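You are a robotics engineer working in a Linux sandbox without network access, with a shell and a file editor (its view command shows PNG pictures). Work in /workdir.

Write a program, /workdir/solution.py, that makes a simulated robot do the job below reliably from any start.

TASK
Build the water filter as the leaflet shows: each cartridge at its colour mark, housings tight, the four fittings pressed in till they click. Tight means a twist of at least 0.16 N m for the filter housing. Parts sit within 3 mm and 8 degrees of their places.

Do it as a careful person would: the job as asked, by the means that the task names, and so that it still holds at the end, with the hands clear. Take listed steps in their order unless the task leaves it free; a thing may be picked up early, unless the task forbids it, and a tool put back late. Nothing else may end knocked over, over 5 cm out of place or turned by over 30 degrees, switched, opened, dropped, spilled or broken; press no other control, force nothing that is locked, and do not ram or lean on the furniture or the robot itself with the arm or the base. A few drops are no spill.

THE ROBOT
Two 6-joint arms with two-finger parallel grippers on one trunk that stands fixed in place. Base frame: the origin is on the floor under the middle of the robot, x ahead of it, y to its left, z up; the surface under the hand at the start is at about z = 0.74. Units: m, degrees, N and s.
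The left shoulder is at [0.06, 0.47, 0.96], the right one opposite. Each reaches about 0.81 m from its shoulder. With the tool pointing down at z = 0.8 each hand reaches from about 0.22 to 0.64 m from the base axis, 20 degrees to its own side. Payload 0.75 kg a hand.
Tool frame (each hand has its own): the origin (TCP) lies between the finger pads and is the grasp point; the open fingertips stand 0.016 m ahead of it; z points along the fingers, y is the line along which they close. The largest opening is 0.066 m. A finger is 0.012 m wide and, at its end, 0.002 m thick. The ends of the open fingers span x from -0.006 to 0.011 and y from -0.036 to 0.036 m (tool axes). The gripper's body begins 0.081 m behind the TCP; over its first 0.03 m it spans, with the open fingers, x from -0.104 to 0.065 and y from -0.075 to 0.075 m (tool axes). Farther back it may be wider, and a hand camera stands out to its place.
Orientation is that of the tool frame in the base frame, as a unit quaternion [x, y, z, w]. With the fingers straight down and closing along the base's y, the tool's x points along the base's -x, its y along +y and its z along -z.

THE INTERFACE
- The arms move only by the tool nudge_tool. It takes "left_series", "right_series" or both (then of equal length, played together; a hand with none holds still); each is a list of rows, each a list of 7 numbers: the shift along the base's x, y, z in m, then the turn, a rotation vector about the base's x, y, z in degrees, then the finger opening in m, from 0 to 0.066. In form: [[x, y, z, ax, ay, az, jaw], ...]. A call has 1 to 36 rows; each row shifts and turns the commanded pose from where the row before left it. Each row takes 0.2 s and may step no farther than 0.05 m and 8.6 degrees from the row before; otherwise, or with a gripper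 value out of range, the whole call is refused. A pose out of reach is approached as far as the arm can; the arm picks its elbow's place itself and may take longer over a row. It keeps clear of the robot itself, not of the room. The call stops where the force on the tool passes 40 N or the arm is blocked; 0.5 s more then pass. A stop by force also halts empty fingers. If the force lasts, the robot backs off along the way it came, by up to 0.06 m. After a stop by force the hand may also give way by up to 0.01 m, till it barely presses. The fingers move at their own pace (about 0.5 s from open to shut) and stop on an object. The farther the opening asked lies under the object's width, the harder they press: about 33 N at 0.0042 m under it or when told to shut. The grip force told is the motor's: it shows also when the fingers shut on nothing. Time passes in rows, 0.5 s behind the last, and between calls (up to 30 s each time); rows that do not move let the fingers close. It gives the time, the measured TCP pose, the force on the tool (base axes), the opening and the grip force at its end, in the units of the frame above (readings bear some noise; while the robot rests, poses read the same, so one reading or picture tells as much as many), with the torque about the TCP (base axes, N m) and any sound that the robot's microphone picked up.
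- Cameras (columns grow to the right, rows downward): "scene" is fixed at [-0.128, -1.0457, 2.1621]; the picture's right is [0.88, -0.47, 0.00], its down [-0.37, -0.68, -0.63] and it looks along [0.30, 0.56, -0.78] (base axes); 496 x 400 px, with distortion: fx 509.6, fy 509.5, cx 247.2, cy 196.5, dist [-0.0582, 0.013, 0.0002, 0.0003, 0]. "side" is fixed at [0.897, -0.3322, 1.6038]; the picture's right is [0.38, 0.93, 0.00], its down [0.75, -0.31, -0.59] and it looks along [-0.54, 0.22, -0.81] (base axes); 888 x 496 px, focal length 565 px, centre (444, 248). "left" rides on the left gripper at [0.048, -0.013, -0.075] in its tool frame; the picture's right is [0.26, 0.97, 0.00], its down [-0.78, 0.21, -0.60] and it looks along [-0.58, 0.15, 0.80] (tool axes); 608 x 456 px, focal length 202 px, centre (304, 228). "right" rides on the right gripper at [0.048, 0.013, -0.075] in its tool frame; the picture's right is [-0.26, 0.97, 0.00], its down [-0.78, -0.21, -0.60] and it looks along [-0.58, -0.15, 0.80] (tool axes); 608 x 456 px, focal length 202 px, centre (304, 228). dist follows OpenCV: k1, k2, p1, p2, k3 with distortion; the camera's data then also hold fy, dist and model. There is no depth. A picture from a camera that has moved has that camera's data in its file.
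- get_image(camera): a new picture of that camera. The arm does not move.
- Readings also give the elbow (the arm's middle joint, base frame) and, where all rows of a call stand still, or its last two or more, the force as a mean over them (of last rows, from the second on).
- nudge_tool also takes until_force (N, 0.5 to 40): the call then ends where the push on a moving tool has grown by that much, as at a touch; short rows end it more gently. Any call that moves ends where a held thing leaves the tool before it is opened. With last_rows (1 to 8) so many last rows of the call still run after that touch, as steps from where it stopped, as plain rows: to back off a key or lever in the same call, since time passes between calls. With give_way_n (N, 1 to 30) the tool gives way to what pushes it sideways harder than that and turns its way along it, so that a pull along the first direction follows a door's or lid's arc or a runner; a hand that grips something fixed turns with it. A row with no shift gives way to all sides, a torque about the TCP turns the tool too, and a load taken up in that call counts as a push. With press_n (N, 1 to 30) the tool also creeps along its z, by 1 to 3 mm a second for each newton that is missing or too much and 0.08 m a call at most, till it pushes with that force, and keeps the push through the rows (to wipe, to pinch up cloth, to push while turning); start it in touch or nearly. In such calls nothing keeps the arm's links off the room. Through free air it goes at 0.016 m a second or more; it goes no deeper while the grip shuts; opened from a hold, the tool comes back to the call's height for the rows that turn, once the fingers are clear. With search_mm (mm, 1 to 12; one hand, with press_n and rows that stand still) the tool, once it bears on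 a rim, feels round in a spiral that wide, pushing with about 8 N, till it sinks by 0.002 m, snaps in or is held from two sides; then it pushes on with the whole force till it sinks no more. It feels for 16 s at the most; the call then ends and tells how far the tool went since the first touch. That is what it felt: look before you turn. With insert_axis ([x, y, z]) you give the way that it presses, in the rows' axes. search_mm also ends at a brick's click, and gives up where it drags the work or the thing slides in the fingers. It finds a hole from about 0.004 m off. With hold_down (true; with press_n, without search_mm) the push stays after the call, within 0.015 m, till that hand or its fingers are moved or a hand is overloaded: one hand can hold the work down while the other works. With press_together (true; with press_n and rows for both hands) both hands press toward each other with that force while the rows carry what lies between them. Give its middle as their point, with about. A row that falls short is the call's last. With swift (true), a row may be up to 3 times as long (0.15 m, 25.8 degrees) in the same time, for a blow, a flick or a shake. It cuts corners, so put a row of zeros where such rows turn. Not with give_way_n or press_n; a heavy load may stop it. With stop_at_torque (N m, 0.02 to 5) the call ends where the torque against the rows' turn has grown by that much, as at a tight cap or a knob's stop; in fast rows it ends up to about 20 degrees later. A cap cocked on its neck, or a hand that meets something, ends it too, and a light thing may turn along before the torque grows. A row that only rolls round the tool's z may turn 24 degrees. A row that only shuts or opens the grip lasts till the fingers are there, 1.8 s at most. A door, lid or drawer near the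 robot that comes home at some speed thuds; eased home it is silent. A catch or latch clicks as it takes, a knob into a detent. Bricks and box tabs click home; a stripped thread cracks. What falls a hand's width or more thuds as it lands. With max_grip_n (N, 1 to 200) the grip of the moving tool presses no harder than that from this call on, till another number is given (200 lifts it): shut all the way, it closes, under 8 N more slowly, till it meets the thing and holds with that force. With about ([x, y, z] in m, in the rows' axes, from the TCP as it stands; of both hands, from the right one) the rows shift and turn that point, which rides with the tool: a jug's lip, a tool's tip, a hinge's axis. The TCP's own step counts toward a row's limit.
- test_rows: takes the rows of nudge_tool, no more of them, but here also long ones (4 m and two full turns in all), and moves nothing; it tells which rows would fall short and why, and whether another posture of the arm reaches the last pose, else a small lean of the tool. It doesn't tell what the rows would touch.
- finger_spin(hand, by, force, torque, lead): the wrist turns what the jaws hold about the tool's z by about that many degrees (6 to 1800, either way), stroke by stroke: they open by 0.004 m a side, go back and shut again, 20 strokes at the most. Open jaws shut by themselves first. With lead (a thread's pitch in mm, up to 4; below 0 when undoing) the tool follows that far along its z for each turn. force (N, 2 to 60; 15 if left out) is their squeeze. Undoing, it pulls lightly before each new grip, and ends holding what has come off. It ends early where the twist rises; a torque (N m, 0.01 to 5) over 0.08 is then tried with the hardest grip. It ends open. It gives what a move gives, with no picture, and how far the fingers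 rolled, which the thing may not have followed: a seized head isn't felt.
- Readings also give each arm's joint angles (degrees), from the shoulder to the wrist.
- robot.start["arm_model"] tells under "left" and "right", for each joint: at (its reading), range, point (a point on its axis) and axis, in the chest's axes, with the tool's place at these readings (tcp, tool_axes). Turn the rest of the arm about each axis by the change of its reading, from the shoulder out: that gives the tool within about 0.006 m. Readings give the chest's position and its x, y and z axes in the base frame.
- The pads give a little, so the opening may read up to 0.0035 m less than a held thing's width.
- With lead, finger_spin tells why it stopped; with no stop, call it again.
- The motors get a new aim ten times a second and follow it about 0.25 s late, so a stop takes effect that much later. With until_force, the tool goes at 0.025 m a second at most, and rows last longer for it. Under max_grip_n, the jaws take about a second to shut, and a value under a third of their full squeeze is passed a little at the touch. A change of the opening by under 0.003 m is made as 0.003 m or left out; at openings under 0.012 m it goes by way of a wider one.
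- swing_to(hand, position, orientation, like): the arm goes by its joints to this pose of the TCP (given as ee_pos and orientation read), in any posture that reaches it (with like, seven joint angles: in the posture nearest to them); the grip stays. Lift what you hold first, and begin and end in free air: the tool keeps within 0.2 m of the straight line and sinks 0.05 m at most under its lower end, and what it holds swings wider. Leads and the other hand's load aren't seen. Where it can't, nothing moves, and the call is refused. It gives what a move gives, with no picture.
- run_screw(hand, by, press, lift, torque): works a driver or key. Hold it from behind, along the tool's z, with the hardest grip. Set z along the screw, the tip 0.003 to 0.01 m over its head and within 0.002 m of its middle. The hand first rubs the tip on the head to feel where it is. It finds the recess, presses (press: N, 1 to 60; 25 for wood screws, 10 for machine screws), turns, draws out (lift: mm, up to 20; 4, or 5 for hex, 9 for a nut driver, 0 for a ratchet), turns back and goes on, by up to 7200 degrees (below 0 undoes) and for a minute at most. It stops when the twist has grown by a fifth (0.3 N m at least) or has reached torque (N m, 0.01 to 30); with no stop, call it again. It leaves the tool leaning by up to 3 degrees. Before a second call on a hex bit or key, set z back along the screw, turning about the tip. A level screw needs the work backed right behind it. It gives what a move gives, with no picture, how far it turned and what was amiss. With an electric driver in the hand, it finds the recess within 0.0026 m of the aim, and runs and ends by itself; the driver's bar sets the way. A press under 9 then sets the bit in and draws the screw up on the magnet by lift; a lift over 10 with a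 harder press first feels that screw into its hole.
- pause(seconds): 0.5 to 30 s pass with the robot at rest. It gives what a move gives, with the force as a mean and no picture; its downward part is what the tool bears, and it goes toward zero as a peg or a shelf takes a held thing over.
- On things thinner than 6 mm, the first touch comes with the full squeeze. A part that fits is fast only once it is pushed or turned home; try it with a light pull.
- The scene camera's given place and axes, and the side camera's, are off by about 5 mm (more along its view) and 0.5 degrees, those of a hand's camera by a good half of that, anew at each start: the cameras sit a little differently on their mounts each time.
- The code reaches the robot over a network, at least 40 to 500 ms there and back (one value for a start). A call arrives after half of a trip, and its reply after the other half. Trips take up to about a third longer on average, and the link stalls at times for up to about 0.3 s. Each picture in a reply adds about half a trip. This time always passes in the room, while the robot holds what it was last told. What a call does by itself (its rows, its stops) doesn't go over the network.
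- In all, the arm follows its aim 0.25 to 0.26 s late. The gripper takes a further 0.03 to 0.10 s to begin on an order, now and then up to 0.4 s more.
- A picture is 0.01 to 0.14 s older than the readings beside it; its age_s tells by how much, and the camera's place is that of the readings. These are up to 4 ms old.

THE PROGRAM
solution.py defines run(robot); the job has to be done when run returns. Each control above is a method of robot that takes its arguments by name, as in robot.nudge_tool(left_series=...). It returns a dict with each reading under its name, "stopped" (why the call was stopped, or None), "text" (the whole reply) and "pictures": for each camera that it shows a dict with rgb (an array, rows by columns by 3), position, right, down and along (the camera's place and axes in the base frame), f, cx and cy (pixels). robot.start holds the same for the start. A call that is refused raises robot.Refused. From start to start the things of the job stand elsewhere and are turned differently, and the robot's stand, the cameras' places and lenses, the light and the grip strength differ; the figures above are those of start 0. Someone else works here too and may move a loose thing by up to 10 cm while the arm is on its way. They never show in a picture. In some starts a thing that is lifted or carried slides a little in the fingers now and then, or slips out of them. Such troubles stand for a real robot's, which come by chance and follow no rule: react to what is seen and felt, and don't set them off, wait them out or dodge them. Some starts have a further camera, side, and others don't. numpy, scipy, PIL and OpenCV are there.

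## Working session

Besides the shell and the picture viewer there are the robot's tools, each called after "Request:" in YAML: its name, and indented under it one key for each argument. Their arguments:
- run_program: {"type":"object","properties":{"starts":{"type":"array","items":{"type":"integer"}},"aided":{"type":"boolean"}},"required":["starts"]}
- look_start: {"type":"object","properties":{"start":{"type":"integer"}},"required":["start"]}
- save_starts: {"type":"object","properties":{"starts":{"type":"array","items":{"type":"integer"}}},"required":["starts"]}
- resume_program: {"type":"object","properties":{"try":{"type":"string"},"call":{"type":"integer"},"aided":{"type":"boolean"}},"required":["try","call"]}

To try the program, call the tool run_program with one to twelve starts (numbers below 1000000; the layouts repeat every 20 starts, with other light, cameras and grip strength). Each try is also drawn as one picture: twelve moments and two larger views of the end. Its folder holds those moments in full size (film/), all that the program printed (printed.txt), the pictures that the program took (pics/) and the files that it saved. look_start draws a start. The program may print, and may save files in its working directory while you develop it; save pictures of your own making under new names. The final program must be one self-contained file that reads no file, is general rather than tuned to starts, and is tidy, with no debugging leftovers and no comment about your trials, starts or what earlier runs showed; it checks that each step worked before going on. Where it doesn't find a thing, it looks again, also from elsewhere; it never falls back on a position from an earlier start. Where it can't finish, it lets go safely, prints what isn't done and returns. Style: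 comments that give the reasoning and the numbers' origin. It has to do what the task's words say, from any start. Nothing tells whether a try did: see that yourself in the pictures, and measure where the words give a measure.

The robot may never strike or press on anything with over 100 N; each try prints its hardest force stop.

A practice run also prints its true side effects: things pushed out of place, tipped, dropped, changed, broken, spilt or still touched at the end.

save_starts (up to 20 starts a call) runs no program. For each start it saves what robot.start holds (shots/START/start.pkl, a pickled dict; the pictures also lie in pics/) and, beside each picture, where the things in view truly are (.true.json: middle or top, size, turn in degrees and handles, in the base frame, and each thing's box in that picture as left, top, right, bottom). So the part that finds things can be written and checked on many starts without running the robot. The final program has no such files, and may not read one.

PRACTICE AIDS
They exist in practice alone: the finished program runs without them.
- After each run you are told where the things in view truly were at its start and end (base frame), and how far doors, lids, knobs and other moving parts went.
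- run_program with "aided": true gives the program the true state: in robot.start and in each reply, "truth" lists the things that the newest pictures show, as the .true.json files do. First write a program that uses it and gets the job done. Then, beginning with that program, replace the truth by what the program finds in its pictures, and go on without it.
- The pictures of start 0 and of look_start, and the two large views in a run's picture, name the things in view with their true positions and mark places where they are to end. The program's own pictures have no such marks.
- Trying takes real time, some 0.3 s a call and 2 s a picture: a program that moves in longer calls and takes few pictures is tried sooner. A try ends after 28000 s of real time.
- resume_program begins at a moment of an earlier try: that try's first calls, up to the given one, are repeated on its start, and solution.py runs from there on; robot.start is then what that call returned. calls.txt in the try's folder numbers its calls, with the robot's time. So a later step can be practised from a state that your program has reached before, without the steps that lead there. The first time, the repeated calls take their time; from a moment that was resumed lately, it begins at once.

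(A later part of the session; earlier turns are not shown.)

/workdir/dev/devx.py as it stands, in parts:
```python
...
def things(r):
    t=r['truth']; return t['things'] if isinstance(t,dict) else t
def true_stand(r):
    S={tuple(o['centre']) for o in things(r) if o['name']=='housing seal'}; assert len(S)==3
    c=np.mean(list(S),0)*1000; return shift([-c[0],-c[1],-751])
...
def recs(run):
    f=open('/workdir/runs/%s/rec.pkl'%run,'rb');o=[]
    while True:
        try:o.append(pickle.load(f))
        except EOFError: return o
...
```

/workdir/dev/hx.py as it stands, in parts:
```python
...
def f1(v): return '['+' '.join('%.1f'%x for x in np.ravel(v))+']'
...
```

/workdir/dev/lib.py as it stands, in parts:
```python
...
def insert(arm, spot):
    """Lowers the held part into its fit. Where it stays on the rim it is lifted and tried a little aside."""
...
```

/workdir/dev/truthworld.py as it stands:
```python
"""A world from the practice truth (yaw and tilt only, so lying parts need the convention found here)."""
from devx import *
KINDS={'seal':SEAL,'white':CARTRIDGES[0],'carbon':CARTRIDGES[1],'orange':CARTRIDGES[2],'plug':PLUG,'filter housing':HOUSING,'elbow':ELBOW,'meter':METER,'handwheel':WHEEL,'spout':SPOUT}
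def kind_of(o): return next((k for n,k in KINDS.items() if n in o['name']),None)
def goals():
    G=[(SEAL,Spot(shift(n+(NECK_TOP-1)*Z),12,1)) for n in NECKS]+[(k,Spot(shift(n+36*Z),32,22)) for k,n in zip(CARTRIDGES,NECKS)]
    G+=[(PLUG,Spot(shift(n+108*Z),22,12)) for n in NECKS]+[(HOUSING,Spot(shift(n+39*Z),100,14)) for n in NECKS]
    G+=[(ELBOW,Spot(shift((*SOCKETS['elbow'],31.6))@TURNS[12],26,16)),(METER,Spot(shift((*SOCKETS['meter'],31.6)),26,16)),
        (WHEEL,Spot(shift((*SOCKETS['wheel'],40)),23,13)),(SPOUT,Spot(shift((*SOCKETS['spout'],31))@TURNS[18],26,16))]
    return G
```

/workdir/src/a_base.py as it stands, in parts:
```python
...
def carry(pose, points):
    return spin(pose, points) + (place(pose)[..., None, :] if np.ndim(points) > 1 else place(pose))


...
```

```bash
cd /workdir && f(){ grep -v 'LOW\|CHECKP' runs/030_start$1/log.txt | awk -v a=$2 -v b=$3 '{n=substr($1,2)+0} n>=a && n<=b' | cut -d' ' -f1,3- | cut -c1-165; }; f 26 0 260 | head -90
```

```text
#40 stock ora1.42 plu1.32 plu1.29 plu1.18 hou0.96 hou0.82 hou0.92 bla1.25 sea0.95 sea0.89 sea0.78 whi1.33 han0.71 elb1.24 met1.06 spo0.67 ['whi', 'bla', 'ora']
#40 STEP elb12 [132.4 -243.7 8.3] tilt 90 wall 375
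#40  route elbow 12.9 right row 222 [([129, -16, 33], 0)] 
#42   confirm True 0.69 moved [0.6 1.6 0.3] T-B[-0.6 -1.3 -0.6] t90/90 y71/-29
#44   hold w32.3 lean 45 T-B[-0.1 0.5 3.4] t90/90 y153/-29
#46   inhand 0.06/0.27 at [136.5 -220.7 31.7] moved [0.0 0.1 0.0] T-B[-0.6 0.3 3.2] t90/89 y150/-29 w32.3
#46  route elbow 7.7 right row 174 [([129, -16, 33], 0)] 
#49   inhand 0.21/0.41 at [131.5 -13.9 63.3] moved [-0.2 -0.2 -0.1] T-B[-3.2 -2.5 -0.8] t1/1 y-136/124 w32.3
#52   push 1.5 err [1.2 0.7 5.9 0.3 -0.4 0.1] T-B[-2.4 -3.0 -1.1] t1/0 y-136/124 Fz6.7 
#54   inhand 0.25/0.44 at [127.4 -17.7 47.9] moved [-1.4 -1.1 -0.4] T-B[-1.6 -1.0 0.6] t0/1 y-136/123 w32.3
#56   push 1.5 err [-0.5 0.1 -0.4 -0.1 -0.2 0.1] T-B[-0.9 -1.3 0.3] t1/0 y-135/124 Fz2.2 
#57   inhand 0.27/0.41 at [129.2 -16.4 40.1] moved [0.0 -0.1 -0.2] T-B[-1.0 -1.2 0.4] t1/0 y-135/123 w32.3
#58   push 1 err [-0.6 0.3 -1.1 -0.3 -0.2 0.2] T-B[-0.9 -1.6 0.6] t1/0 y-135/124 Fz3.4 
#59   let go
#59  route elbow 1.8 left row 23  
#62   confirm True 0.42 moved [-1.2 -1.0 -1.1] T-B[-0.3 -0.4 -0.4] t0/1 y-135/135
#62  route elbow 1.8 left row 23  
#64   confirm True 0.40 moved [0.6 -0.3 -0.5] T-B[-0.9 -0.1 0.1] t0/1 y-135/135
#69   hold w18.3 lean 16 T-B[-0.1 0.8 0.1] t0/1 y-135/135
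#71   inhand 0.13/0.21 at [122.9 -11.0 35.6] moved [0.0 0.0 0.0] T-B[0.1 1.0 -0.3] t2/2 y-137/135 w18.3
#71  route elbow 0.6 left row 23  
#73 TROUBLE the left arm stopped: stopped in row 5 (left hand): the force on the tool passed its limit at 40 N (the readings are from after the stop); the commanded 
#73  recover
#76 TROUBLE the left arm stopped: stopped in row 6 (left hand): the force on the tool passed its limit at 40 N (the readings are from after the stop); the commanded 
#76  recover
#79 TROUBLE the left arm stopped: stopped in row 6 (left hand): the force on the tool passed its limit at 40 N (the readings are from after the stop); the commanded 
#79  recover
#82   inhand 0.21/0.48 at [130.4 74.0 59.8] moved [0.0 0.0 0.0] T-B[6.7 -2.9 -4.3] t18/0 y-117/155 w14.4
#84   push 1.5 err [-1.2 1.3 -1.9 0.3 0.3 0.2] T-B[6.5 -2.4 -4.2] t19/0 y-117/155 Fz5.9 
#85   inhand 0.16/0.33 at [128.5 73.4 38.7] moved [0.0 0.0 0.0] T-B[6.5 -2.4 -4.2] t19/0 y-117/155 w14.3
#86   push 1 err [0.8 -0.2 4.6 0.0 -0.2 -0.1] T-B[6.4 -3.0 -3.1] t26/0 y-117/155 Fz8.6 
#87   let go
#88 STEP elb12 [122.2 75.6 53.5] tilt 0 wall 746
#88  route elbow 1.8 left row 23  
#90   confirm False 0.09 moved [0.0 0.0 0.0] T-B[6.2 -31.1 -13.5] t90/0 y161/155
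#137 TROUBLE the elbow is not to be found
#137  recover
#139 STEP elb12 [122.5 77.4 51.7] tilt 9 wall 1024
#144   hunted elbow q0.83 [140.5 182.4 20.5] T-B[-12.1 -137.9 19.5] t90/0 y161/69
#144 TROUBLE no room to grasp the elbow
#144  make room for elbow
#144 TROUBLE no room to bring the elbow to its place
#144 FAILED elb12 no room to bring the elbow to its place
#144  recover
#146 STEP met13 [34.4 -366.7 18.2] tilt 0 wall 1053
#146  route meter 2.0 right row 243  
#149   confirm True 0.48 moved [0.1 -0.5 0.2] T-B[-0.1 0.8 -0.4] t0/0 y162/-107
#151   hold w30.4 lean 30 T-B[0.8 0.7 -0.4] t0/0 y162/-107
#153   inhand 0.46/0.44 at [35.9 -367.2 27.1] moved [0.6 -0.2 0.1] T-B[-0.4 0.5 -0.1] t0/1 y162/-103 w30.2
#153  route meter 0.7 right row 374  
#155   inhand 0.37/0.35 at [131.2 -16.3 56.4] moved [0.2 -0.5 0.1] T-B[-0.0 -0.1 0.5] t1/1 y-95/3 w30.2
#160   push 1.5 err [4.6 1.7 12.2 1.0 -1.7 0.3] T-B[-1.2 -1.0 1.2] t10/2 y-98/0 Fz9.5 
#162   inhand 0.20/0.38 at [134.4 -14.6 53.0] moved [0.0 0.0 0.0] T-B[-1.7 -0.7 0.9] t11/1 y-98/0 w29.7
#166   push 1.5 err [-1.9 -1.6 -1.7 -0.7 0.5 -0.2] T-B[-1.1 -1.3 1.0] t12/1 y-98/0 Fz8.8 
#167   inhand 0.23/0.43 at [128.4 -18.3 39.0] moved [0.0 0.0 0.0] T-B[-1.1 -1.3 1.0] t12/1 y-98/0 w29.7
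#168   push 5 err [-1.7 -1.5 7.1 -0.7 0.1 -0.4] T-B[-1.5 -0.4 1.2] t12/1 y-98/-0 Fz18.1 
#169   push 12 err [-1.5 -1.5 7.0 -0.7 0.1 -0.2] T-B[-1.7 -0.4 1.4] t12/1 y-98/0 Fz27.6 
#170   push 18 err [-0.5 -3.7 5.4 -1.0 0.3 0.0] T-B[-1.6 -1.1 1.9] t8/1 y-98/0 Fz31.2 
#172   sent r {'may_stop': True}  STOP stopped in row 6 (right hand): the force on the tool passed its limit at 40 N (the readings are from after the stop); the comm
#172   push 24 err [-0.7 -3.5 5.9 -1.0 0.5 -0.1] T-B[-1.4 -0.3 1.4] t8/1 y-98/0 Fz5.0 
#173   let go
#173 TROUBLE the meter did not click
#173  recover
#175 STEP met13 [130.6 -16.4 49.7] tilt 0 wall 1281
#175  route meter 1.5 left row 285  
#178   confirm False 0.09 moved [0.0 0.0 0.0] T-B[-23.2 -20.1 -1.7] t90/0 y-54/0
#188   hunted meter q0.78 [170.3 234.0 12.6] T-B[-62.8 -270.4 35.4] t90/67 y-54/-104
#188 TROUBLE no room to grasp the meter
#188  make room for meter
#188  route housin 5.0 left row 75  
#190   confirm False 0.00 moved [0.0 0.0 0.0] T-B[22.4 19.9 -0.5] t92/91 y-19/-96
#223   hunted housing q0.58 [233.2 256.0 27.4] T-B[0.2 0.6 -0.4] t91/92 y-19/-111
#223  route housin 3.6 left row 75  
#226   confirm True 0.48 moved [-0.5 -0.3 -0.0] T-B[0.7 0.8 -0.3] t91/92 y-19/-113
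#231   hold w51.4 lean 31 T-B[0.5 0.9 0.7] t91/92 y-19/-113
#233   inhand 0.35/0.35 at [215.0 211.4 56.1] moved [0.5 1.0 0.8] T-B[-0.1 0.4 -0.3] t91/92 y-19/-116 w51.4
#233  route housin 0.6 left row 46  
#235   inhand 0.35/0.36 at [59.4 116.5 24.1] moved [-0.6 0.4 -1.5] T-B[0.7 -0.3 -0.1] t1/1 y-154/-68 w51.4
#237   push 1 err [-1.6 0.7 -0.4 0.0 0.2 -0.1] T-B[0.8 -0.6 0.4] t0/0 y-154/-68 Fz3.0 
#238   let go
#238  route meter 2.1 left row 768  
#241   confirm False 0.15 moved [0.0 0.0 0.0] T-B[-62.8 -270.4 35.4] t90/67 y-54/-104
#246   hold w0.0 lean 9 T-B[-72.3 -267.2 35.0] t90/67 y-55/-104
#246 TROUBLE the meter slipped out of the fingers
#246  recover
#248   let go
#249 STEP met13 [179.8 230.9 13.6] tilt 67 wall 1693
```

```bash
cd /workdir && cat dev/devx.py | head -80; ls runs/030_start26 | head -50; ls runs/030_start26/film 2>/dev/null
```

```text
"""Practice helpers."""
import re,sys,pickle,time,json,glob
sys.path.insert(0,'/workdir/dev')
import lib
from lib import *
np.set_printoptions(precision=2,suppress=True,linewidth=220)
class Rec:
    def __init__(s,robot,n=0):
        s._r=robot; s.start=robot.start; s.Refused=robot.Refused; s.f=open('rec.pkl','wb'); s.n=n; s.truth={}; s.t=0; s._d('start',{},robot.start)
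    def _d(s,n,kw,r):
        r2=dict(r); r2['pictures']={k:{a:b for a,b in v.items() if a!='rgb'} for k,v in r.get('pictures',{}).items()}
        s.t=r.get('time',s.t); s.last=r
        pickle.dump((n,kw,r2,s.n),s.f); s.f.flush()
    def __getattr__(s,n):
        if n.startswith('_'): raise AttributeError(n)
        def call(**kw):
            r=getattr(s._r,n)(**kw); s.n+=1; s._d(n,kw,r); return r
        return call
    def __reduce__(s): return (int,(s.n,))
LOG=None
def log(*a):
    global LOG
    if LOG is None: LOG=open('log.txt','w')
    print(*a,file=LOG,flush=True)
def things(r):
    t=r['truth']; return t['things'] if isinstance(t,dict) else t
def true_stand(r):
    S={tuple(o['centre']) for o in things(r) if o['name']=='housing seal'}; assert len(S)==3
    c=np.mean(list(S),0)*1000; return shift([-c[0],-c[1],-751])
def ori(az,tilt,roll=0,p=(0,0,0)):
    return shift(p)@turn(Z,az*DEG)@turn(Y,(180-tilt)*DEG)@turn(Z,roll*DEG)
def jmove(a,T,**kw):
    q=a.joints(T); assert np.isfinite(q).all(),'reach'
    return a.follow(np.linspace(a.q,q,30)[1:],**kw)
def bearing(a,p): d=np.array(p)-place(a.base()); return np.arctan2(d[1],d[0])/DEG
def st(a,T=None):
    r=a.reply;h=a.name;s='#%d t%.0f %s '%(a.robot.n,r['time'],h[0])
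    if T is not None: d=difference(a.tool(),T); s+='err %s %s '%(d[:3].round(1),(d[3:]/DEG).round(1))
    else: s+='at %s '%place(a.tool()).round(1)
    s+='lag%s F%s Tz%.2f w%.1f g%.0f'%(((inverse(a.aim)-a.aim_for(a.q,0))/DEG).round(1),a.force.round(0),r[h+'_wrist_torque'][2],a.width,r[h+'_finger_force'])
    s=re.sub(r' +',' ',s).replace('[ ','[').replace(' ]',']').replace('. ',' ').replace('.]',']')
    known=('stops so far','time','stopped','text','truth','pictures','chest')
    ex={k:v for k,v in r.items() if not k.startswith(('left_','right_')+known) and 'joints allow' not in k}
    return s+(' STOP '+r['stopped'] if r['stopped'] else '')+(' '+str(ex) if ex else '')
def save(R,name,obj): pickle.dump((R.n,obj),open('ck_%s.pkl'%name,'wb')); log('CHECKPOINT',name,R.n)
def tr(R,stand,*names):
    return [(o['name'],carry(stand,np.array(o['centre'])*1000).round(1).tolist(),o['tilt'],o['yaw']) for o in things(R.last) if any(n in o['name'] for n in names)]
def park(a): a.follow(np.linspace(a.q,PARK,30)[1:])
def truths(R,stand): return [dict(o,p=carry(stand,np.array(o['centre'])*1000)) for o in things(R.last)] if 'truth' in R.last else []
def keep(R,v,name,stand):
    pickle.dump((name,v.pose,v.tool,(v.image*255+.5).astype(np.uint8),truths(R,stand),v.fingers),open('v_%03d_%s.pkl'%(R.n,name),'wb'))
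def loadview(f):
    name,pose,tool,rgb,T,*more=pickle.load(open(f,'rb')); v=View(dict(rgb=rgb,f=202.5,cx=304,cy=228),pose); v.tool=tool; v.things=T; v.name=name; v.rgb=rgb
    c,r=hand_balls(tool,66); v.fingers=more[0] if more else (c[:2*len(FINGER)],r[:2*len(FINGER)])
    return v
def boot(robot):
    R=Rec(robot); stand,share=find_board([View(p,camera_pose(p)) for c,p in robot.start['pictures'].items() if c in ('scene','side')])
    W=World(stand); A={h:Arm(R,h,W) for h in SIDES}; ts=true_stand(robot.start); V=[]
    for h,a in A.items(): v=a.look(); f=a.sight_fingers(v); log(h,'share %.2f fing %.2f'%(v.share,f)); park(a)
    for h,a in A.items():
        s=SIDES[h]
        for p,az,tilt,roll in SURVEY:
            for back in range(0,200,20):
                T=shift(-back*unit((np.array(p)*[1,s,1]-place(a.base()))*[1,1,0]))@hand_pose(a,np.array(p)*[1,s,1],az*s,tilt,roll*s)
                if slack(a.joints(T))>0: break
            else: log('skip',p); continue
            jmove(a,T); v=a.look(); f=a.sight_fingers(v); log(st(a,T),back,'share %.2f fing %.2f'%(v.share,f)); keep(R,v,'survey'+h[0],ts); V.append(v)
        park(a)
    return R,ts,W,A,V
def resume(robot,f):
    n,(W,A,*more)=pickle.load(open('/workdir/runs/'+f,'rb')); R=Rec(robot,n)
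    for a in A.values():
        a.robot=R
        if a.aim.shape==(6,):
            a.lead=np.r_[np.zeros(6), PLAY]; a.lead_spread=np.diag(np.r_[[0.03 * DEG] * 6, 0.2 * PLAY] ** 2); a.part=None; a.reset_aim()
    return (R,W,A,*more)
def recs(run):
    f=open('/workdir/runs/%s/rec.pkl'%run,'rb');o=[]
    while True:
        try:o.append(pickle.load(f))
calls.txt
ck_0.pkl
ck_13.pkl
ck_14.pkl
film
film.png
log.txt
pics
printed.txt
rec.pkl
solution.py
v_0003_survey.pkl
v_0005_survey.pkl
v_0008_survey.pkl
v_0010_survey.pkl
v_0012_survey.pkl
v_0014_survey.pkl
v_0016_survey.pkl
v_0018_survey.pkl
v_0020_survey.pkl
v_0022_survey.pkl
v_0025_survey.pkl
v_0027_survey.pkl
v_0029_survey.pkl
v_0031_survey.pkl
v_0033_survey.pkl
v_0035_survey.pkl
v_0037_survey.pkl
v_0039_survey.pkl
v_0042_elb12.pkl
v_0046_elb12.pkl
v_0049_elb12.pkl
v_0054_elb12.pkl
v_0057_elb12.pkl
v_0062_elb12.pkl
v_0064_elb12.pkl
v_0071_elb12.pkl
v_0082_elb12.pkl
v_0085_elb12.pkl
v_0090_elb12.pkl
v_0092_elb12.pkl
v_0094_elb12.pkl
v_0096_elb12.pkl
v_0098_elb12.pkl
v_0100_elb12.pkl
v_0103_elb12.pkl
v_0106_elb12.pkl
v_0109_elb12.pkl
v_0112_elb12.pkl
v_0115_elb12.pkl
00_0s.png
01_33s.png
02_63s.png
03_140s.png
04_184s.png
05_237s.png
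06_305s.png
07_379s.png
08_473s.png
09_659s.png
10_814s.png
11_984s.png
```

```bash
cd /workdir && cat > dev/raw.py <<'E'
import sys;sys.path.insert(0,'/workdir/dev')
from hx import *
run,a,b,pat=sys.argv[1],int(sys.argv[2]),int(sys.argv[3]),sys.argv[4]
R=recs(run); ts=true_stand(R[0][2])
for n,kw,r,k in R:
    if a<=k<=b:
        h='left' if ('left_series' in kw or kw.get('hand')=='left' or kw.get('camera')=='left') else 'right'
        T=[(o['name'][:8],f1(carry(ts,np.array(o['centre'])*1000)),o['tilt'],o['yaw']) for o in things(r) if re.search(pat,o['name'])] if 'truth' in r else ''
        print(k,n[:5],h[0],len(kw.get(h+'_series',[])),f1(carry(ts,np.array(r[h+'_ee_pos'])*1000)) if h+'_ee_pos' in r else '',r.get(h+'_contact_force'),r.get(h+'_grip_width'),r.get('heard',''),T)
E
python3 dev/raw.py 030_start26 49 82 'elbow|manif'
```

```text
49 get_i r 0  None None  [('inlet el', '[123.0 -9.0 83.0]', 1, -136.0)]
50 nudge r 5 [123.5 -26.6 90.2] [4.5, 5.3, -2.0] 0.0323  [('inlet el', '[122.0 -12.0 78.0]', 0, -136.0)]
51 nudge r 5 [123.7 -25.6 82.4] [-1.1, -1.7, 2.4] 0.0323  [('inlet el', '[122.0 -11.0 70.0]', 0, -136.0)]
52 nudge r 6 [124.9 -25.3 78.6] [0.6, -0.5, 6.7] 0.0323  [('inlet el', '[123.0 -11.0 66.0]', 1, -136.0)]
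53 nudge r 5 [123.3 -25.9 80.4] [1.0, 0.5, -2.1] 0.0323  [('inlet el', '[121.0 -12.0 68.0]', 0, -136.0)]
54 get_i r 0  None None  [('inlet el', '[121.0 -11.0 69.0]', 0, -136.0)]
55 nudge r 5 [124.6 -24.8 81.8] [2.6, 4.9, -2.0] 0.0323  [('inlet el', '[123.0 -10.0 70.0]', 1, -135.0)]
56 nudge r 6 [124.9 -24.9 72.7] [3.2, 5.2, 2.2] 0.0323  [('inlet el', '[123.0 -10.0 61.0]', 1, -135.0)]
57 get_i r 0  None None  [('inlet el', '[123.0 -10.0 61.0]', 1, -135.0)]
58 nudge r 6 [125.0 -24.5 64.6] [-2.8, -2.1, 3.4] 0.0323  [('inlet el', '[123.0 -10.0 53.0]', 1, -135.0)]
59 nudge r 11 [105.0 -39.0 84.7] [4.7, 6.4, -2.5] 0.0475  [('inlet el', '[123.0 -10.0 52.0]', 0, -135.0)]
60 nudge r 36 [-59.9 -529.2 333.3] [3.5, 1.4, 2.7] 0.0475  [('inlet el', '[123.0 -10.0 52.0]', 0, -135.0)]
61 nudge l 21 [126.2 -8.7 102.6] [-5.8, 5.1, 0.3] 0.03  [('inlet el', '[123.0 -10.0 52.0]', 0, -135.0)]
62 get_i l 0  None None  [('inlet el', '[123.0 -10.0 52.0]', 0, -135.0)]
63 nudge l 11 [122.5 -10.1 102.0] [0.4, -0.7, 1.3] 0.03  [('inlet el', '[123.0 -10.0 52.0]', 0, -135.0)]
64 get_i l 0  None None  [('inlet el', '[123.0 -10.0 52.0]', 0, -135.0)]
65 nudge l 8 [132.2 -18.9 67.3] [-2.8, 3.0, 0.7] 0.03  [('inlet el', '[123.0 -10.0 52.0]', 0, -135.0)]
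66 nudge l 5 [130.5 -15.9 64.2] [6.9, -6.9, -2.6] 0.03  [('inlet el', '[123.0 -10.0 52.0]', 0, -135.0)]
67 nudge l 5 [129.6 -15.0 62.0] [4.6, -4.1, -1.9] 0.03  [('inlet el', '[123.0 -10.0 52.0]', 0, -135.0)]
68 nudge l 5 [129.6 -15.2 64.1] [1.6, -1.6, -2.4] 0.03  [('inlet el', '[123.0 -10.0 52.0]', 0, -135.0)]
69 nudge l 1 [128.8 -16.2 64.1] [3.2, -4.1, 0.2] 0.0183  [('inlet el', '[123.0 -10.0 52.0]', 0, -135.0)]
70 nudge l 7 [122.6 -11.3 67.8] [1.0, -0.1, -13.9] 0.0183  [('inlet el', '[117.0 -4.0 56.0]', 2, -137.0)]
71 get_i l 0  None None  [('inlet el', '[117.0 -4.0 56.0]', 2, -137.0)]
72 nudge l 16 [116.9 -6.2 64.1] [-8.8, 8.5, 1.5] 0.0181  [('inlet el', '[112.0 -1.0 52.0]', 0, -137.0)]
73 swing l 0 [117.0 -6.3 64.1] [-1.5, 0.4, 0.1] 0.0181  [('inlet el', '[112.0 -1.0 52.0]', 0, -137.0)]
74 swing l 0 [117.0 -6.3 64.1] [-1.3, -0.3, -0.7] 0.0181  [('inlet el', '[112.0 -1.0 52.0]', 0, -137.0)]
75 nudge l 15 [111.8 0.3 64.6] [-12.1, 11.4, 1.8] 0.0182  [('inlet el', '[108.0 5.0 52.0]', 0, -138.0)]
76 swing l 0 [111.9 0.1 64.6] [1.2, -0.9, 1.8] 0.0183  [('inlet el', '[108.0 5.0 52.0]', 0, -138.0)]
77 swing l 0 [111.9 0.1 64.6] [2.0, -2.2, 0.8] 0.0182  [('inlet el', '[108.0 5.0 52.0]', 0, -138.0)]
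78 nudge l 12 [102.5 41.6 64.5] [-6.6, 6.7, -0.1] 0.0171  [('inlet el', '[100.0 44.0 52.0]', 0, -136.0)]
79 swing l 0 [102.6 41.5 64.5] [1.2, -0.6, 4.8] 0.0171  [('inlet el', '[100.0 44.0 52.0]', 0, -136.0)]
80 swing l 0 [102.6 41.5 64.5] [1.0, -1.6, 2.8] 0.0171  [('inlet el', '[100.0 44.0 52.0]', 0, -136.0)]
81 nudge l 11 [129.1 75.1 91.0] [0.1, -0.6, 1.4] 0.0144  [('inlet el', '[129.0 75.0 76.0]', 18, -117.0)]
82 get_i l 0  None None  [('inlet el', '[129.0 75.0 76.0]', 18, -117.0)]
```

```bash
cd /workdir && cat dev/pk.py; python3 dev/pk.py 030s26:54 030s26:57 030s26:62 030s26:64 030s26:71 030s26:82
```

```text
"""pk.py RUN:call[:kind] ... : crops round the held part (or the nearest of that kind), believed outline in red."""
from hx import *
ims=[]
for a in sys.argv[1:]:
    run,n,*k=a.split(':'); run=run.replace('s','_start'); v,W,p=shot(vfile(run,int(n)))
    if k and k[0]=='all': im=cv2.resize(v.rgb[...,::-1],(320,320),interpolation=cv2.INTER_AREA)
    else:
        if k: p=min((p for p in W.parts if p.kind.name.startswith(k[0])),key=lambda p:norm(p.middle-place(v.tool)))
        im=crop(v,p.middle,p.shape.radius*1.25+8,parts=[(p.shape,p.pose)])
    cv2.putText(im,a,(3,14),0,.5,(0,255,255)); ims.append(im)
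sheet(ims)Traceback (most recent call last):
  File "/workdir/dev/pk.py", line 9, in <module>
    im=crop(v,p.middle,p.shape.radius*1.25+8,parts=[(p.shape,p.pose)])
              ^^^^^^^^
AttributeError: 'NoneType' object has no attribute 'middle'
```

```bash
cd /workdir && python3 - <<'E'
import sys;sys.path.insert(0,'/workdir/dev')
from hx import *
import collections
for run in sorted(glob.glob('runs/030_*')):
    R=recs(run.split('/')[1]); 
    print(run[5:],[(k,r['heard'][:60]) for n,kw,r,k in R if 'heard' in r])
R=recs('030_start26'); print(R[58][2]['text']); print([o for o in things(R[58][2]) if 'elbow' in o['name'] or 'manif' in o['name']])
E
grep -v 'LOW\|CHECKP' runs/030_start36/log.txt | cut -d' ' -f1,3- | cut -c1-150 | head -60
```

```text
030_start20 [(213, 'snap')]
030_start21 [(194, 'snap')]
030_start22 [(158, 'snap'), (190, 'snap'), (212, 'snap'), (251, 'snap'), (253, 'pop')]
030_start25 [(196, 'snap')]
030_start26 []
030_start27 [(114, 'snap'), (152, 'snap'), (211, 'snap'), (232, 'snap')]
030_start29 []
030_start31 []
030_start32 [(149, 'snap'), (175, 'snap'), (196, 'snap'), (221, 'snap')]
030_start35 [(117, 'snap')]
030_start36 [(237, 'snap'), (269, 'snap'), (289, 'snap')]
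030_start38 []
time: 161.7
left_ee_pos: [0.3132, 0.473, 1.0886]
left_orientation: [0.0, 0.99, 0.001, 0.138]
left_contact_force: [-0.4, -0.1, 0.3]
left_mean force: [0.29, 0.08, -0.29]
left_wrist_torque: [-0.02, 0.01, -0.03]
left_grip_width: 0.0659
left_finger_force: 0.1
left_joint angles: [-0.8, -30.2, 0.0, 114.2, 0.2, 80.3, -0.9]
left_elbow: [-0.0398, 0.469, 1.2491]
right_ee_pos: [0.496, 0.0355, 0.8156]
right_orientation: [0.887, 0.271, 0.36, -0.102]
right_contact_force: [-2.8, -2.1, 3.4]
right_mean force: [-2.43, -2.73, 2.66]
right_wrist_torque: [-0.14, 0.05, -0.05]
right_grip_width: 0.0323
right_finger_force: 30.9
right_joint angles: [53.4, 51.4, 0.0, 66.7, -36.5, 24.1, -132.0]
right_elbow: [0.222, -0.2521, 1.101]
right joints allow a turn about the tool's z of: [300.0, -40.0]
chest position: [-0.0002, 0.0, 0.9601]
chest axes: [[1.0, 0.0, 0.0001], [0.0, 1.0, 0.0], [-0.0001, 0.0, 1.0]]
[{'name': 'inlet elbow', 'centre': [0.494, 0.05, 0.804], 'size': [0.016, 0.033, 0.041], 'yaw': -135.0, 'tilt': 1, 'foot_top_z': [0.783, 0.824]}]
#40 stock ora1.24 plu1.29 plu1.22 plu0.89 hou0.93 hou0.95 hou0.80 bla0.95 sea0.92 sea0.90 sea0.80 whi1.22 han1.11 elb1.18 met0.82 spo0.76 ['whi', 'bla
#40 STEP elb12 [4.2 -288.1 11.3] tilt 84 wall 413
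#40  route elbow 12.9 right row 209 [([129, 72, 33], 0)] 
#42   confirm True 0.95 moved [0.3 0.6 -0.8] T-B[0.9 -0.9 -2.5] t90/87 y11/-96
#45   hold w32.1 lean 27 T-B[1.0 0.4 -1.5] t89/87 y-77/-96
#47   inhand 0.76/0.78 at [25.1 -280.5 36.6] moved [0.1 1.0 0.2] T-B[0.5 -0.2 -2.0] t89/87 y-62/-95 w32.1
#47  route elbow 8.0 right row 161 [([129, 72, 33], 0)] 
#49   inhand 0.39/0.43 at [129.8 73.4 59.1] moved [0.7 0.7 -1.0] T-B[-0.3 -0.4 -0.7] t2/1 y-141/126 w32.1
#54   push 1.5 err [-0.2 -0.6 -1.4 0.0 0.2 0.1] T-B[0.4 0.5 -0.7] t1/0 y-141/125 Fz3.7 
#55   inhand 0.29/0.16 at [128.7 71.4 38.9] moved [-0.2 0.1 -0.2] T-B[0.6 0.4 -0.5] t1/1 y-141/125 w32.1
#56   push 1 err [-0.6 -0.5 0.1 -0.1 0.1 0.3] T-B[0.9 0.5 0.5] t1/0 y-141/126 Fz4.1 
#57   let go
#57  route elbow 1.8 left row 23  
#60   confirm True 0.42 moved [0.0 -0.7 -1.6] T-B[-0.8 0.7 2.1] t2/0 y-139/131
#62   hold w18.1 lean 16 T-B[-1.1 -0.6 2.1] t2/0 y-139/131
#64   inhand 0.29/0.35 at [122.2 73.5 40.9] moved [0.1 -0.4 0.7] T-B[-0.7 0.1 1.4] t3/2 y-137/132 w18.1
#64  route elbow 0.6 left row 23  
#66   hold w14.5 lean 16 T-B[0.2 -0.9 -0.7] t2/2 y-99/172
#66   inhand 0.18/0.52 at [130.8 69.5 59.8] moved [-1.2 1.5 -2.1] T-B[0.2 -0.9 -0.7] t2/2 y-99/172 w14.5
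#70   push 1.5 err [0.7 -0.7 -0.7 -0.0 0.1 -0.0] T-B[-0.2 -0.6 -0.4] t0/0 y-91/180 Fz1.9 
#71   inhand 0.46/0.48 at [129.9 71.4 40.0] moved [-0.1 0.3 0.2] T-B[-0.0 -0.9 -0.6] t0/0 y-91/179 w14.5
#72   push 5 err [1.0 0.5 0.8 0.2 -0.1 -0.2] T-B[0.5 -0.9 -0.9] t1/0 y-91/180 Fz12.5 
#73   push 12 err [0.9 0.7 0.9 0.1 -0.2 0.0] T-B[0.5 -1.0 -1.0] t1/0 y-90/180 Fz14.0 
#74   push 18 err [1.0 0.8 0.8 -0.1 -0.2 -0.0] T-B[0.4 -1.1 -0.9] t1/0 y-90/180 Fz23.0 
#75   push 24 err [1.2 0.8 0.8 0.1 -0.1 0.1] T-B[0.3 -1.1 -0.9] t0/0 y-90/-180 Fz24.5 
#76   push 30 err [1.2 1.0 0.6 0.0 -0.2 0.1] T-B[0.2 -1.3 -0.7] t0/0 y-90/-180 Fz30.2 
#77   push 36 err [1.3 0.9 -0.4 -0.1 -0.1 -0.0] T-B[0.1 -1.2 0.3] t0/0 y-90/180 Fz34.1 
#78   let go
#78 TROUBLE the elbow did not click
#78  recover
#80 STEP elb12 [121.0 71.8 52.1] tilt 0 wall 728
#80  route elbow 1.8 left row 23  
#82   confirm True 0.46 moved [1.1 0.8 0.3] T-B[0.4 -1.1 -0.4] t0/2 y-90/179
#84   hold w14.5 lean 16 T-B[0.4 -0.9 0.6] t1/2 y-90/179
#86   inhand 0.55/0.55 at [130.3 73.5 58.4] moved [0.6 -0.0 0.7] T-B[-0.4 -1.3 0.0] t1/2 y-90/179 w14.5
#86  route elbow 0.6 left row 23  
#89   push 1.5 err [1.4 2.2 -1.8 0.1 0.0 0.3] T-B[0.1 -1.4 -0.3] t1/0 y-89/-180 Fz1.5 
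#90   inhand 0.47/0.50 at [130.7 74.0 38.7] moved [-0.1 -0.1 -0.0] T-B[0.2 -1.4 -0.2] t1/0 y-89/-180 w14.5
#91   push 5 err [0.6 5.2 0.6 0.5 0.1 -0.1] T-B[-0.1 -0.6 -0.7] t0/1 y-89/180 Fz10.0 
#92   push 12 err [1.3 4.6 0.4 0.5 0.4 0.5] T-B[0.2 -0.9 0.4] t0/1 y-89/-180 Fz17.3 
#93   push 18 err [1.5 4.6 0.3 0.3 0.2 0.4] T-B[0.0 -0.8 0.5] t0/0 y-89/-180 Fz20.7 
#94   push 24 err [1.6 4.9 -1.4 0.3 0.2 0.6] T-B[-0.1 -1.1 2.2] t1/0 y-89/-180 Fz25.4 
#95   push 30 err [1.4 5.0 -1.7 0.3 0.5 0.4] T-B[0.2 -1.2 2.5] t0/1 y-89/-180 Fz22.7 
#96   push 36 err [1.6 5.1 -1.8 0.0 0.5 0.8] T-B[-0.0 -1.2 1.6] t0/0 y-89/-179 Fz26.9 
#97   let go
#97 TROUBLE the elbow did not click
#97  recover
#99   let go
#100 STEP elb12 [121.0 71.8 52.1] tilt 0 wall 865
#100  route elbow 1.8 left row 23  
#102   confirm True 0.52 moved [1.6 5.0 -0.3] T-B[-0.1 -1.2 0.2] t0/2 y-89/-178
#105   hold w14.5 lean 15 T-B[0.9 -1.3 1.2] t3/2 y-86/-178
#107   inhand 0.49/0.52 at [132.3 79.8 59.5] moved [0.8 -0.3 1.2] T-B[-0.8 -1.1 -0.1] t3/3 y-86/-177 w14.5
#107  route elbow 0.6 left row 23  
#109   inhand 0.52/0.56 at [128.5 70.9 56.8] moved [-0.0 -0.1 -0.2] T-B[-0.5 -0.4 -0.3] t0/0 y-89/180 w14.5
#114   push 1.5 err [1.5 0.4 0.9 -0.1 -0.5 -0.0] T-B[-0.1 -0.6 0.1] t2/0 y-89/180 Fz2.5 
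#115   inhand 0.44/0.49 at [131.1 72.2 41.4] moved [-0.3 0.1 -0.2] T-B[0.2 -0.8 0.2] t2/1 y-89/180 w14.5
#116   push 5 err [1.6 0.5 0.1 -0.1 -0.1 -0.0] T-B[-0.1 -0.8 -0.2] t1/0 y-89/180 Fz4.4 
#117   push 12 err [1.5 0.7 0.1 -0.2 -0.2 0.1] T-B[-0.1 -0.9 -0.2] t1/0 y-89/-180 Fz7.5 
#118   push 18 err [1.8 0.7 -0.2 -0.2 -0.4 0.1] T-B[-0.4 -0.9 0.1] t0/0 y-89/-180 Fz20.7 
```

```bash
cd /workdir && sed -i "s/o\['tilt'\],o\['yaw'\]) for/o['tilt'],o['yaw'],o['foot_top_z']) for/" dev/raw.py; python3 dev/raw.py 030_start35 108 119 'elbow' | cut -c1-160; python3 dev/raw.py 030_start27 106 116 'elbow' | cut -c1-160;  python3 dev/raw.py 030_start36 53 77 'elbow' | cut -c1-160; python3 dev/raw.py 030_start22 247 255 'elbow' | cut -c1-160
```

```text
108 get_i l 0  None None  [('inlet el', '[4.0 -203.0 44.0]', 3, -35.0, [0.774, 0.817])]
109 nudge l 23 [119.3 75.8 94.7] [1.1, 0.0, 0.3] 0.0322  [('inlet el', '[122.0 75.0 77.0]', 2, -90.0, [0.807, 0.849])]
110 get_i l 0  None None  [('inlet el', '[122.0 75.0 77.0]', 2, -90.0, [0.807, 0.849])]
111 nudge l 5 [117.5 72.6 94.2] [2.3, -1.7, -1.9] 0.0322  [('inlet el', '[120.0 72.0 77.0]', 2, -91.0, [0.807, 0.849])]
112 nudge l 5 [117.0 72.3 88.6] [0.1, 0.2, 0.9] 0.0322  [('inlet el', '[120.0 72.0 71.0]', 2, -90.0, [0.801, 0.843])]
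113 nudge l 4 [117.2 71.8 88.4] [-5.0, 2.5, 0.9] 0.0322  [('inlet el', '[120.0 72.0 71.0]', 2, -91.0, [0.801, 0.843])]
114 nudge l 6 [117.4 72.7 77.9] [1.3, 0.8, 1.2] 0.0322  [('inlet el', '[120.0 73.0 60.0]', 2, -90.0, [0.79, 0.832])]
115 get_i l 0  None None  [('inlet el', '[120.0 73.0 60.0]', 2, -90.0, [0.79, 0.832])]
116 nudge l 6 [117.6 72.4 71.3] [-6.4, 3.5, 10.0] 0.0322  [('inlet el', '[120.0 72.0 53.0]', 2, -90.0, [0.784, 0.825])]
117 nudge l 4 [117.6 72.1 70.7] [0.5, 1.7, 16.2] 0.0322 snap [('inlet el', '[120.0 72.0 53.0]', 1, -90.0, [0.783, 0.824])]
118 nudge l 4 [118.0 71.6 70.6] [-6.0, 2.9, 9.3] 0.0322  [('inlet el', '[121.0 72.0 53.0]', 0, -91.0, [0.783, 0.824])]
119 nudge l 11 [117.9 89.4 99.3] [5.6, -3.0, -1.5] 0.047  [('inlet el', '[121.0 72.0 53.0]', 0, -90.0, [0.783, 0.824])]
106 nudge l 7 [11.1 -196.0 66.2] [0.4, 1.0, -2.9] 0.0148  [('inlet el', '[12.0 -187.0 44.0]', 2, 170.0, [0.774, 0.816])]
107 get_i l 0  None None  [('inlet el', '[12.0 -187.0 44.0]', 2, 170.0, [0.774, 0.816])]
108 nudge l 24 [128.1 72.9 97.1] [-0.6, -0.3, 1.0] 0.0148  [('inlet el', '[120.0 73.0 77.0]', 1, -91.0, [0.807, 0.848])]
109 get_i l 0  None None  [('inlet el', '[120.0 73.0 77.0]', 1, -91.0, [0.807, 0.848])]
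110 nudge l 5 [129.5 72.3 90.7] [-2.3, 1.0, 1.2] 0.0148  [('inlet el', '[121.0 72.0 70.0]', 1, -90.0, [0.8, 0.842])]
111 nudge l 6 [128.6 72.2 79.8] [0.4, -0.1, 1.4] 0.0148  [('inlet el', '[120.0 72.0 59.0]', 1, -89.0, [0.79, 0.831])]
112 get_i l 0  None None  [('inlet el', '[120.0 72.0 59.0]', 1, -89.0, [0.79, 0.831])]
113 nudge l 6 [128.9 72.0 73.7] [-2.1, 0.2, 13.7] 0.0148  [('inlet el', '[120.0 72.0 53.0]', 1, -90.0, [0.783, 0.825])]
114 nudge l 4 [128.8 72.3 72.9] [-0.7, -0.8, 18.1] 0.0148 snap [('inlet el', '[120.0 72.0 52.0]', 1, -90.0, [0.783, 0.824])]
115 nudge l 4 [128.8 72.4 72.9] [0.7, -2.4, 12.6] 0.0148  [('inlet el', '[120.0 72.0 53.0]', 0, -90.0, [0.783, 0.824])]
116 nudge l 11 [119.0 72.1 104.9] [3.9, -2.9, -1.9] 0.0299  [('inlet el', '[120.0 72.0 53.0]', 0, -90.0, [0.783, 0.824])]
53 nudge r 4 [107.4 77.0 91.5] [1.1, 0.8, -3.0] 0.0321  [('inlet el', '[123.0 78.0 69.0]', 3, -142.0, [0.798, 0.841])]
54 nudge r 6 [107.1 77.1 81.8] [-1.5, -3.4, 3.7] 0.0321  [('inlet el', '[124.0 79.0 59.0]', 1, -141.0, [0.789, 0.831])]
55 get_i r 0  None None  [('inlet el', '[124.0 79.0 59.0]', 1, -141.0, [0.789, 0.831])]
56 nudge r 5 [106.8 77.2 75.9] [-1.6, -4.5, 4.1] 0.0321  [('inlet el', '[124.0 79.0 54.0]', 1, -141.0, [0.784, 0.825])]
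57 nudge r 12 [81.6 59.2 88.0] [3.7, 5.5, -4.0] 0.0471  [('inlet el', '[123.0 79.0 54.0]', 2, -139.0, [0.784, 0.826])]
58 nudge r 27 [-59.3 -529.6 333.6] [2.0, 1.0, 1.4] 0.0471  [('inlet el', '[123.0 79.0 54.0]', 2, -139.0, [0.784, 0.826])]
59 nudge l 19 [124.2 78.7 97.4] [-4.5, 4.1, 0.8] 0.03  [('inlet el', '[123.0 79.0 54.0]', 2, -139.0, [0.784, 0.826])]
60 get_i l 0  None None  [('inlet el', '[123.0 79.0 54.0]', 2, -139.0, [0.784, 0.826])]
61 nudge l 8 [131.0 71.8 61.9] [-4.5, 3.6, 0.7] 0.03  [('inlet el', '[123.0 79.0 54.0]', 2, -139.0, [0.784, 0.826])]
62 nudge l 1 [131.5 72.2 61.9] [-4.2, 4.5, 1.9] 0.0181  [('inlet el', '[123.0 78.0 54.0]', 2, -139.0, [0.784, 0.826])]
63 nudge l 7 [124.3 73.6 70.6] [3.1, -3.6, -12.8] 0.0181  [('inlet el', '[116.0 80.0 62.0]', 3, -137.0, [0.792, 0.835])]
64 get_i l 0  None None  [('inlet el', '[116.0 80.0 63.0]', 3, -137.0, [0.792, 0.835])]
65 nudge l 17 [134.7 72.1 92.2] [0.2, -0.3, 2.3] 0.0145  [('inlet el', '[123.0 70.0 80.0]', 2, -99.0, [0.81, 0.852])]
66 get_i l 0  None None  [('inlet el', '[123.0 70.0 80.0]', 2, -99.0, [0.81, 0.852])]
67 nudge l 9 [132.3 74.8 88.0] [5.3, -3.9, -1.8] 0.0145  [('inlet el', '[121.0 71.0 76.0]', 0, -91.0, [0.806, 0.847])]
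68 nudge l 5 [133.1 75.5 82.8] [0.6, -0.6, 1.7] 0.0145  [('inlet el', '[122.0 71.0 70.0]', 1, -91.0, [0.801, 0.842])]
69 nudge l 4 [132.3 75.6 82.3] [4.4, -3.9, -1.4] 0.0145  [('inlet el', '[121.0 72.0 70.0]', 0, -91.0, [0.8, 0.842])]
70 nudge l 6 [133.0 74.8 72.4] [2.3, -1.3, 1.9] 0.0145  [('inlet el', '[121.0 71.0 60.0]', 0, -91.0, [0.791, 0.832])]
71 get_i l 0  None None  [('inlet el', '[121.0 71.0 60.0]', 0, -91.0, [0.79, 0.832])]
72 nudge l 6 [133.5 75.9 64.8] [1.3, -1.3, 12.5] 0.0145  [('inlet el', '[122.0 72.0 52.0]', 1, -91.0, [0.783, 0.824])]
73 nudge l 4 [133.5 76.1 64.9] [4.5, -2.8, 14.0] 0.0145  [('inlet el', '[122.0 72.0 52.0]', 1, -90.0, [0.783, 0.824])]
74 nudge l 4 [133.6 76.2 64.8] [2.4, -1.5, 23.0] 0.0145  [('inlet el', '[122.0 72.0 52.0]', 1, -90.0, [0.783, 0.824])]
75 nudge l 4 [133.7 76.2 64.8] [-3.4, 3.2, 24.5] 0.0145  [('inlet el', '[122.0 72.0 52.0]', 0, -90.0, [0.783, 0.824])]
76 nudge l 4 [133.8 76.4 64.6] [5.9, -3.4, 30.2] 0.0145  [('inlet el', '[122.0 72.0 52.0]', 0, -90.0, [0.783, 0.824])]
77 nudge l 4 [133.9 76.3 63.6] [3.2, -1.8, 34.1] 0.0145  [('inlet el', '[122.0 72.0 52.0]', 0, -90.0, [0.783, 0.824])]
247 nudge r 5 [123.1 56.1 87.8] [5.6, 5.7, -2.0] 0.0321  [('inlet el', '[119.0 69.0 70.0]', 2, -86.0, [0.8, 0.842])]
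248 nudge r 6 [122.1 57.0 81.7] [1.4, 2.6, 2.3] 0.0321  [('inlet el', '[118.0 70.0 64.0]', 1, -86.0, [0.794, 0.836])]
249 get_i r 0  None None  [('inlet el', '[118.0 70.0 64.0]', 1, -86.0, [0.794, 0.836])]
250 nudge r 6 [121.9 56.3 71.7] [-4.9, -6.1, 8.2] 0.0321  [('inlet el', '[117.0 70.0 54.0]', 1, -85.0, [0.784, 0.825])]
251 nudge r 5 [122.1 56.7 70.4] [-5.5, -8.9, 16.3] 0.0319 snap [('inlet el', '[117.0 70.0 53.0]', 0, -85.0, [0.783, 0.824])]
252 nudge r 5 [121.7 56.5 70.5] [-1.2, 1.7, 0.5] 0.0321  [('inlet el', '[117.0 70.0 53.0]', 0, -85.0, [0.783, 0.824])]
253 nudge r 11 [121.8 32.2 94.4] [6.8, 7.4, -2.0] 0.0469 pop [('inlet el', '[117.0 71.0 54.0]', 2, -90.0, [0.784, 0.826])]
254 nudge r 27 [-11.6 -530.9 336.4] [2.3, 0.9, 1.6] 0.0469  [('inlet el', '[117.0 71.0 54.0]', 2, -90.0, [0.784, 0.826])]
```

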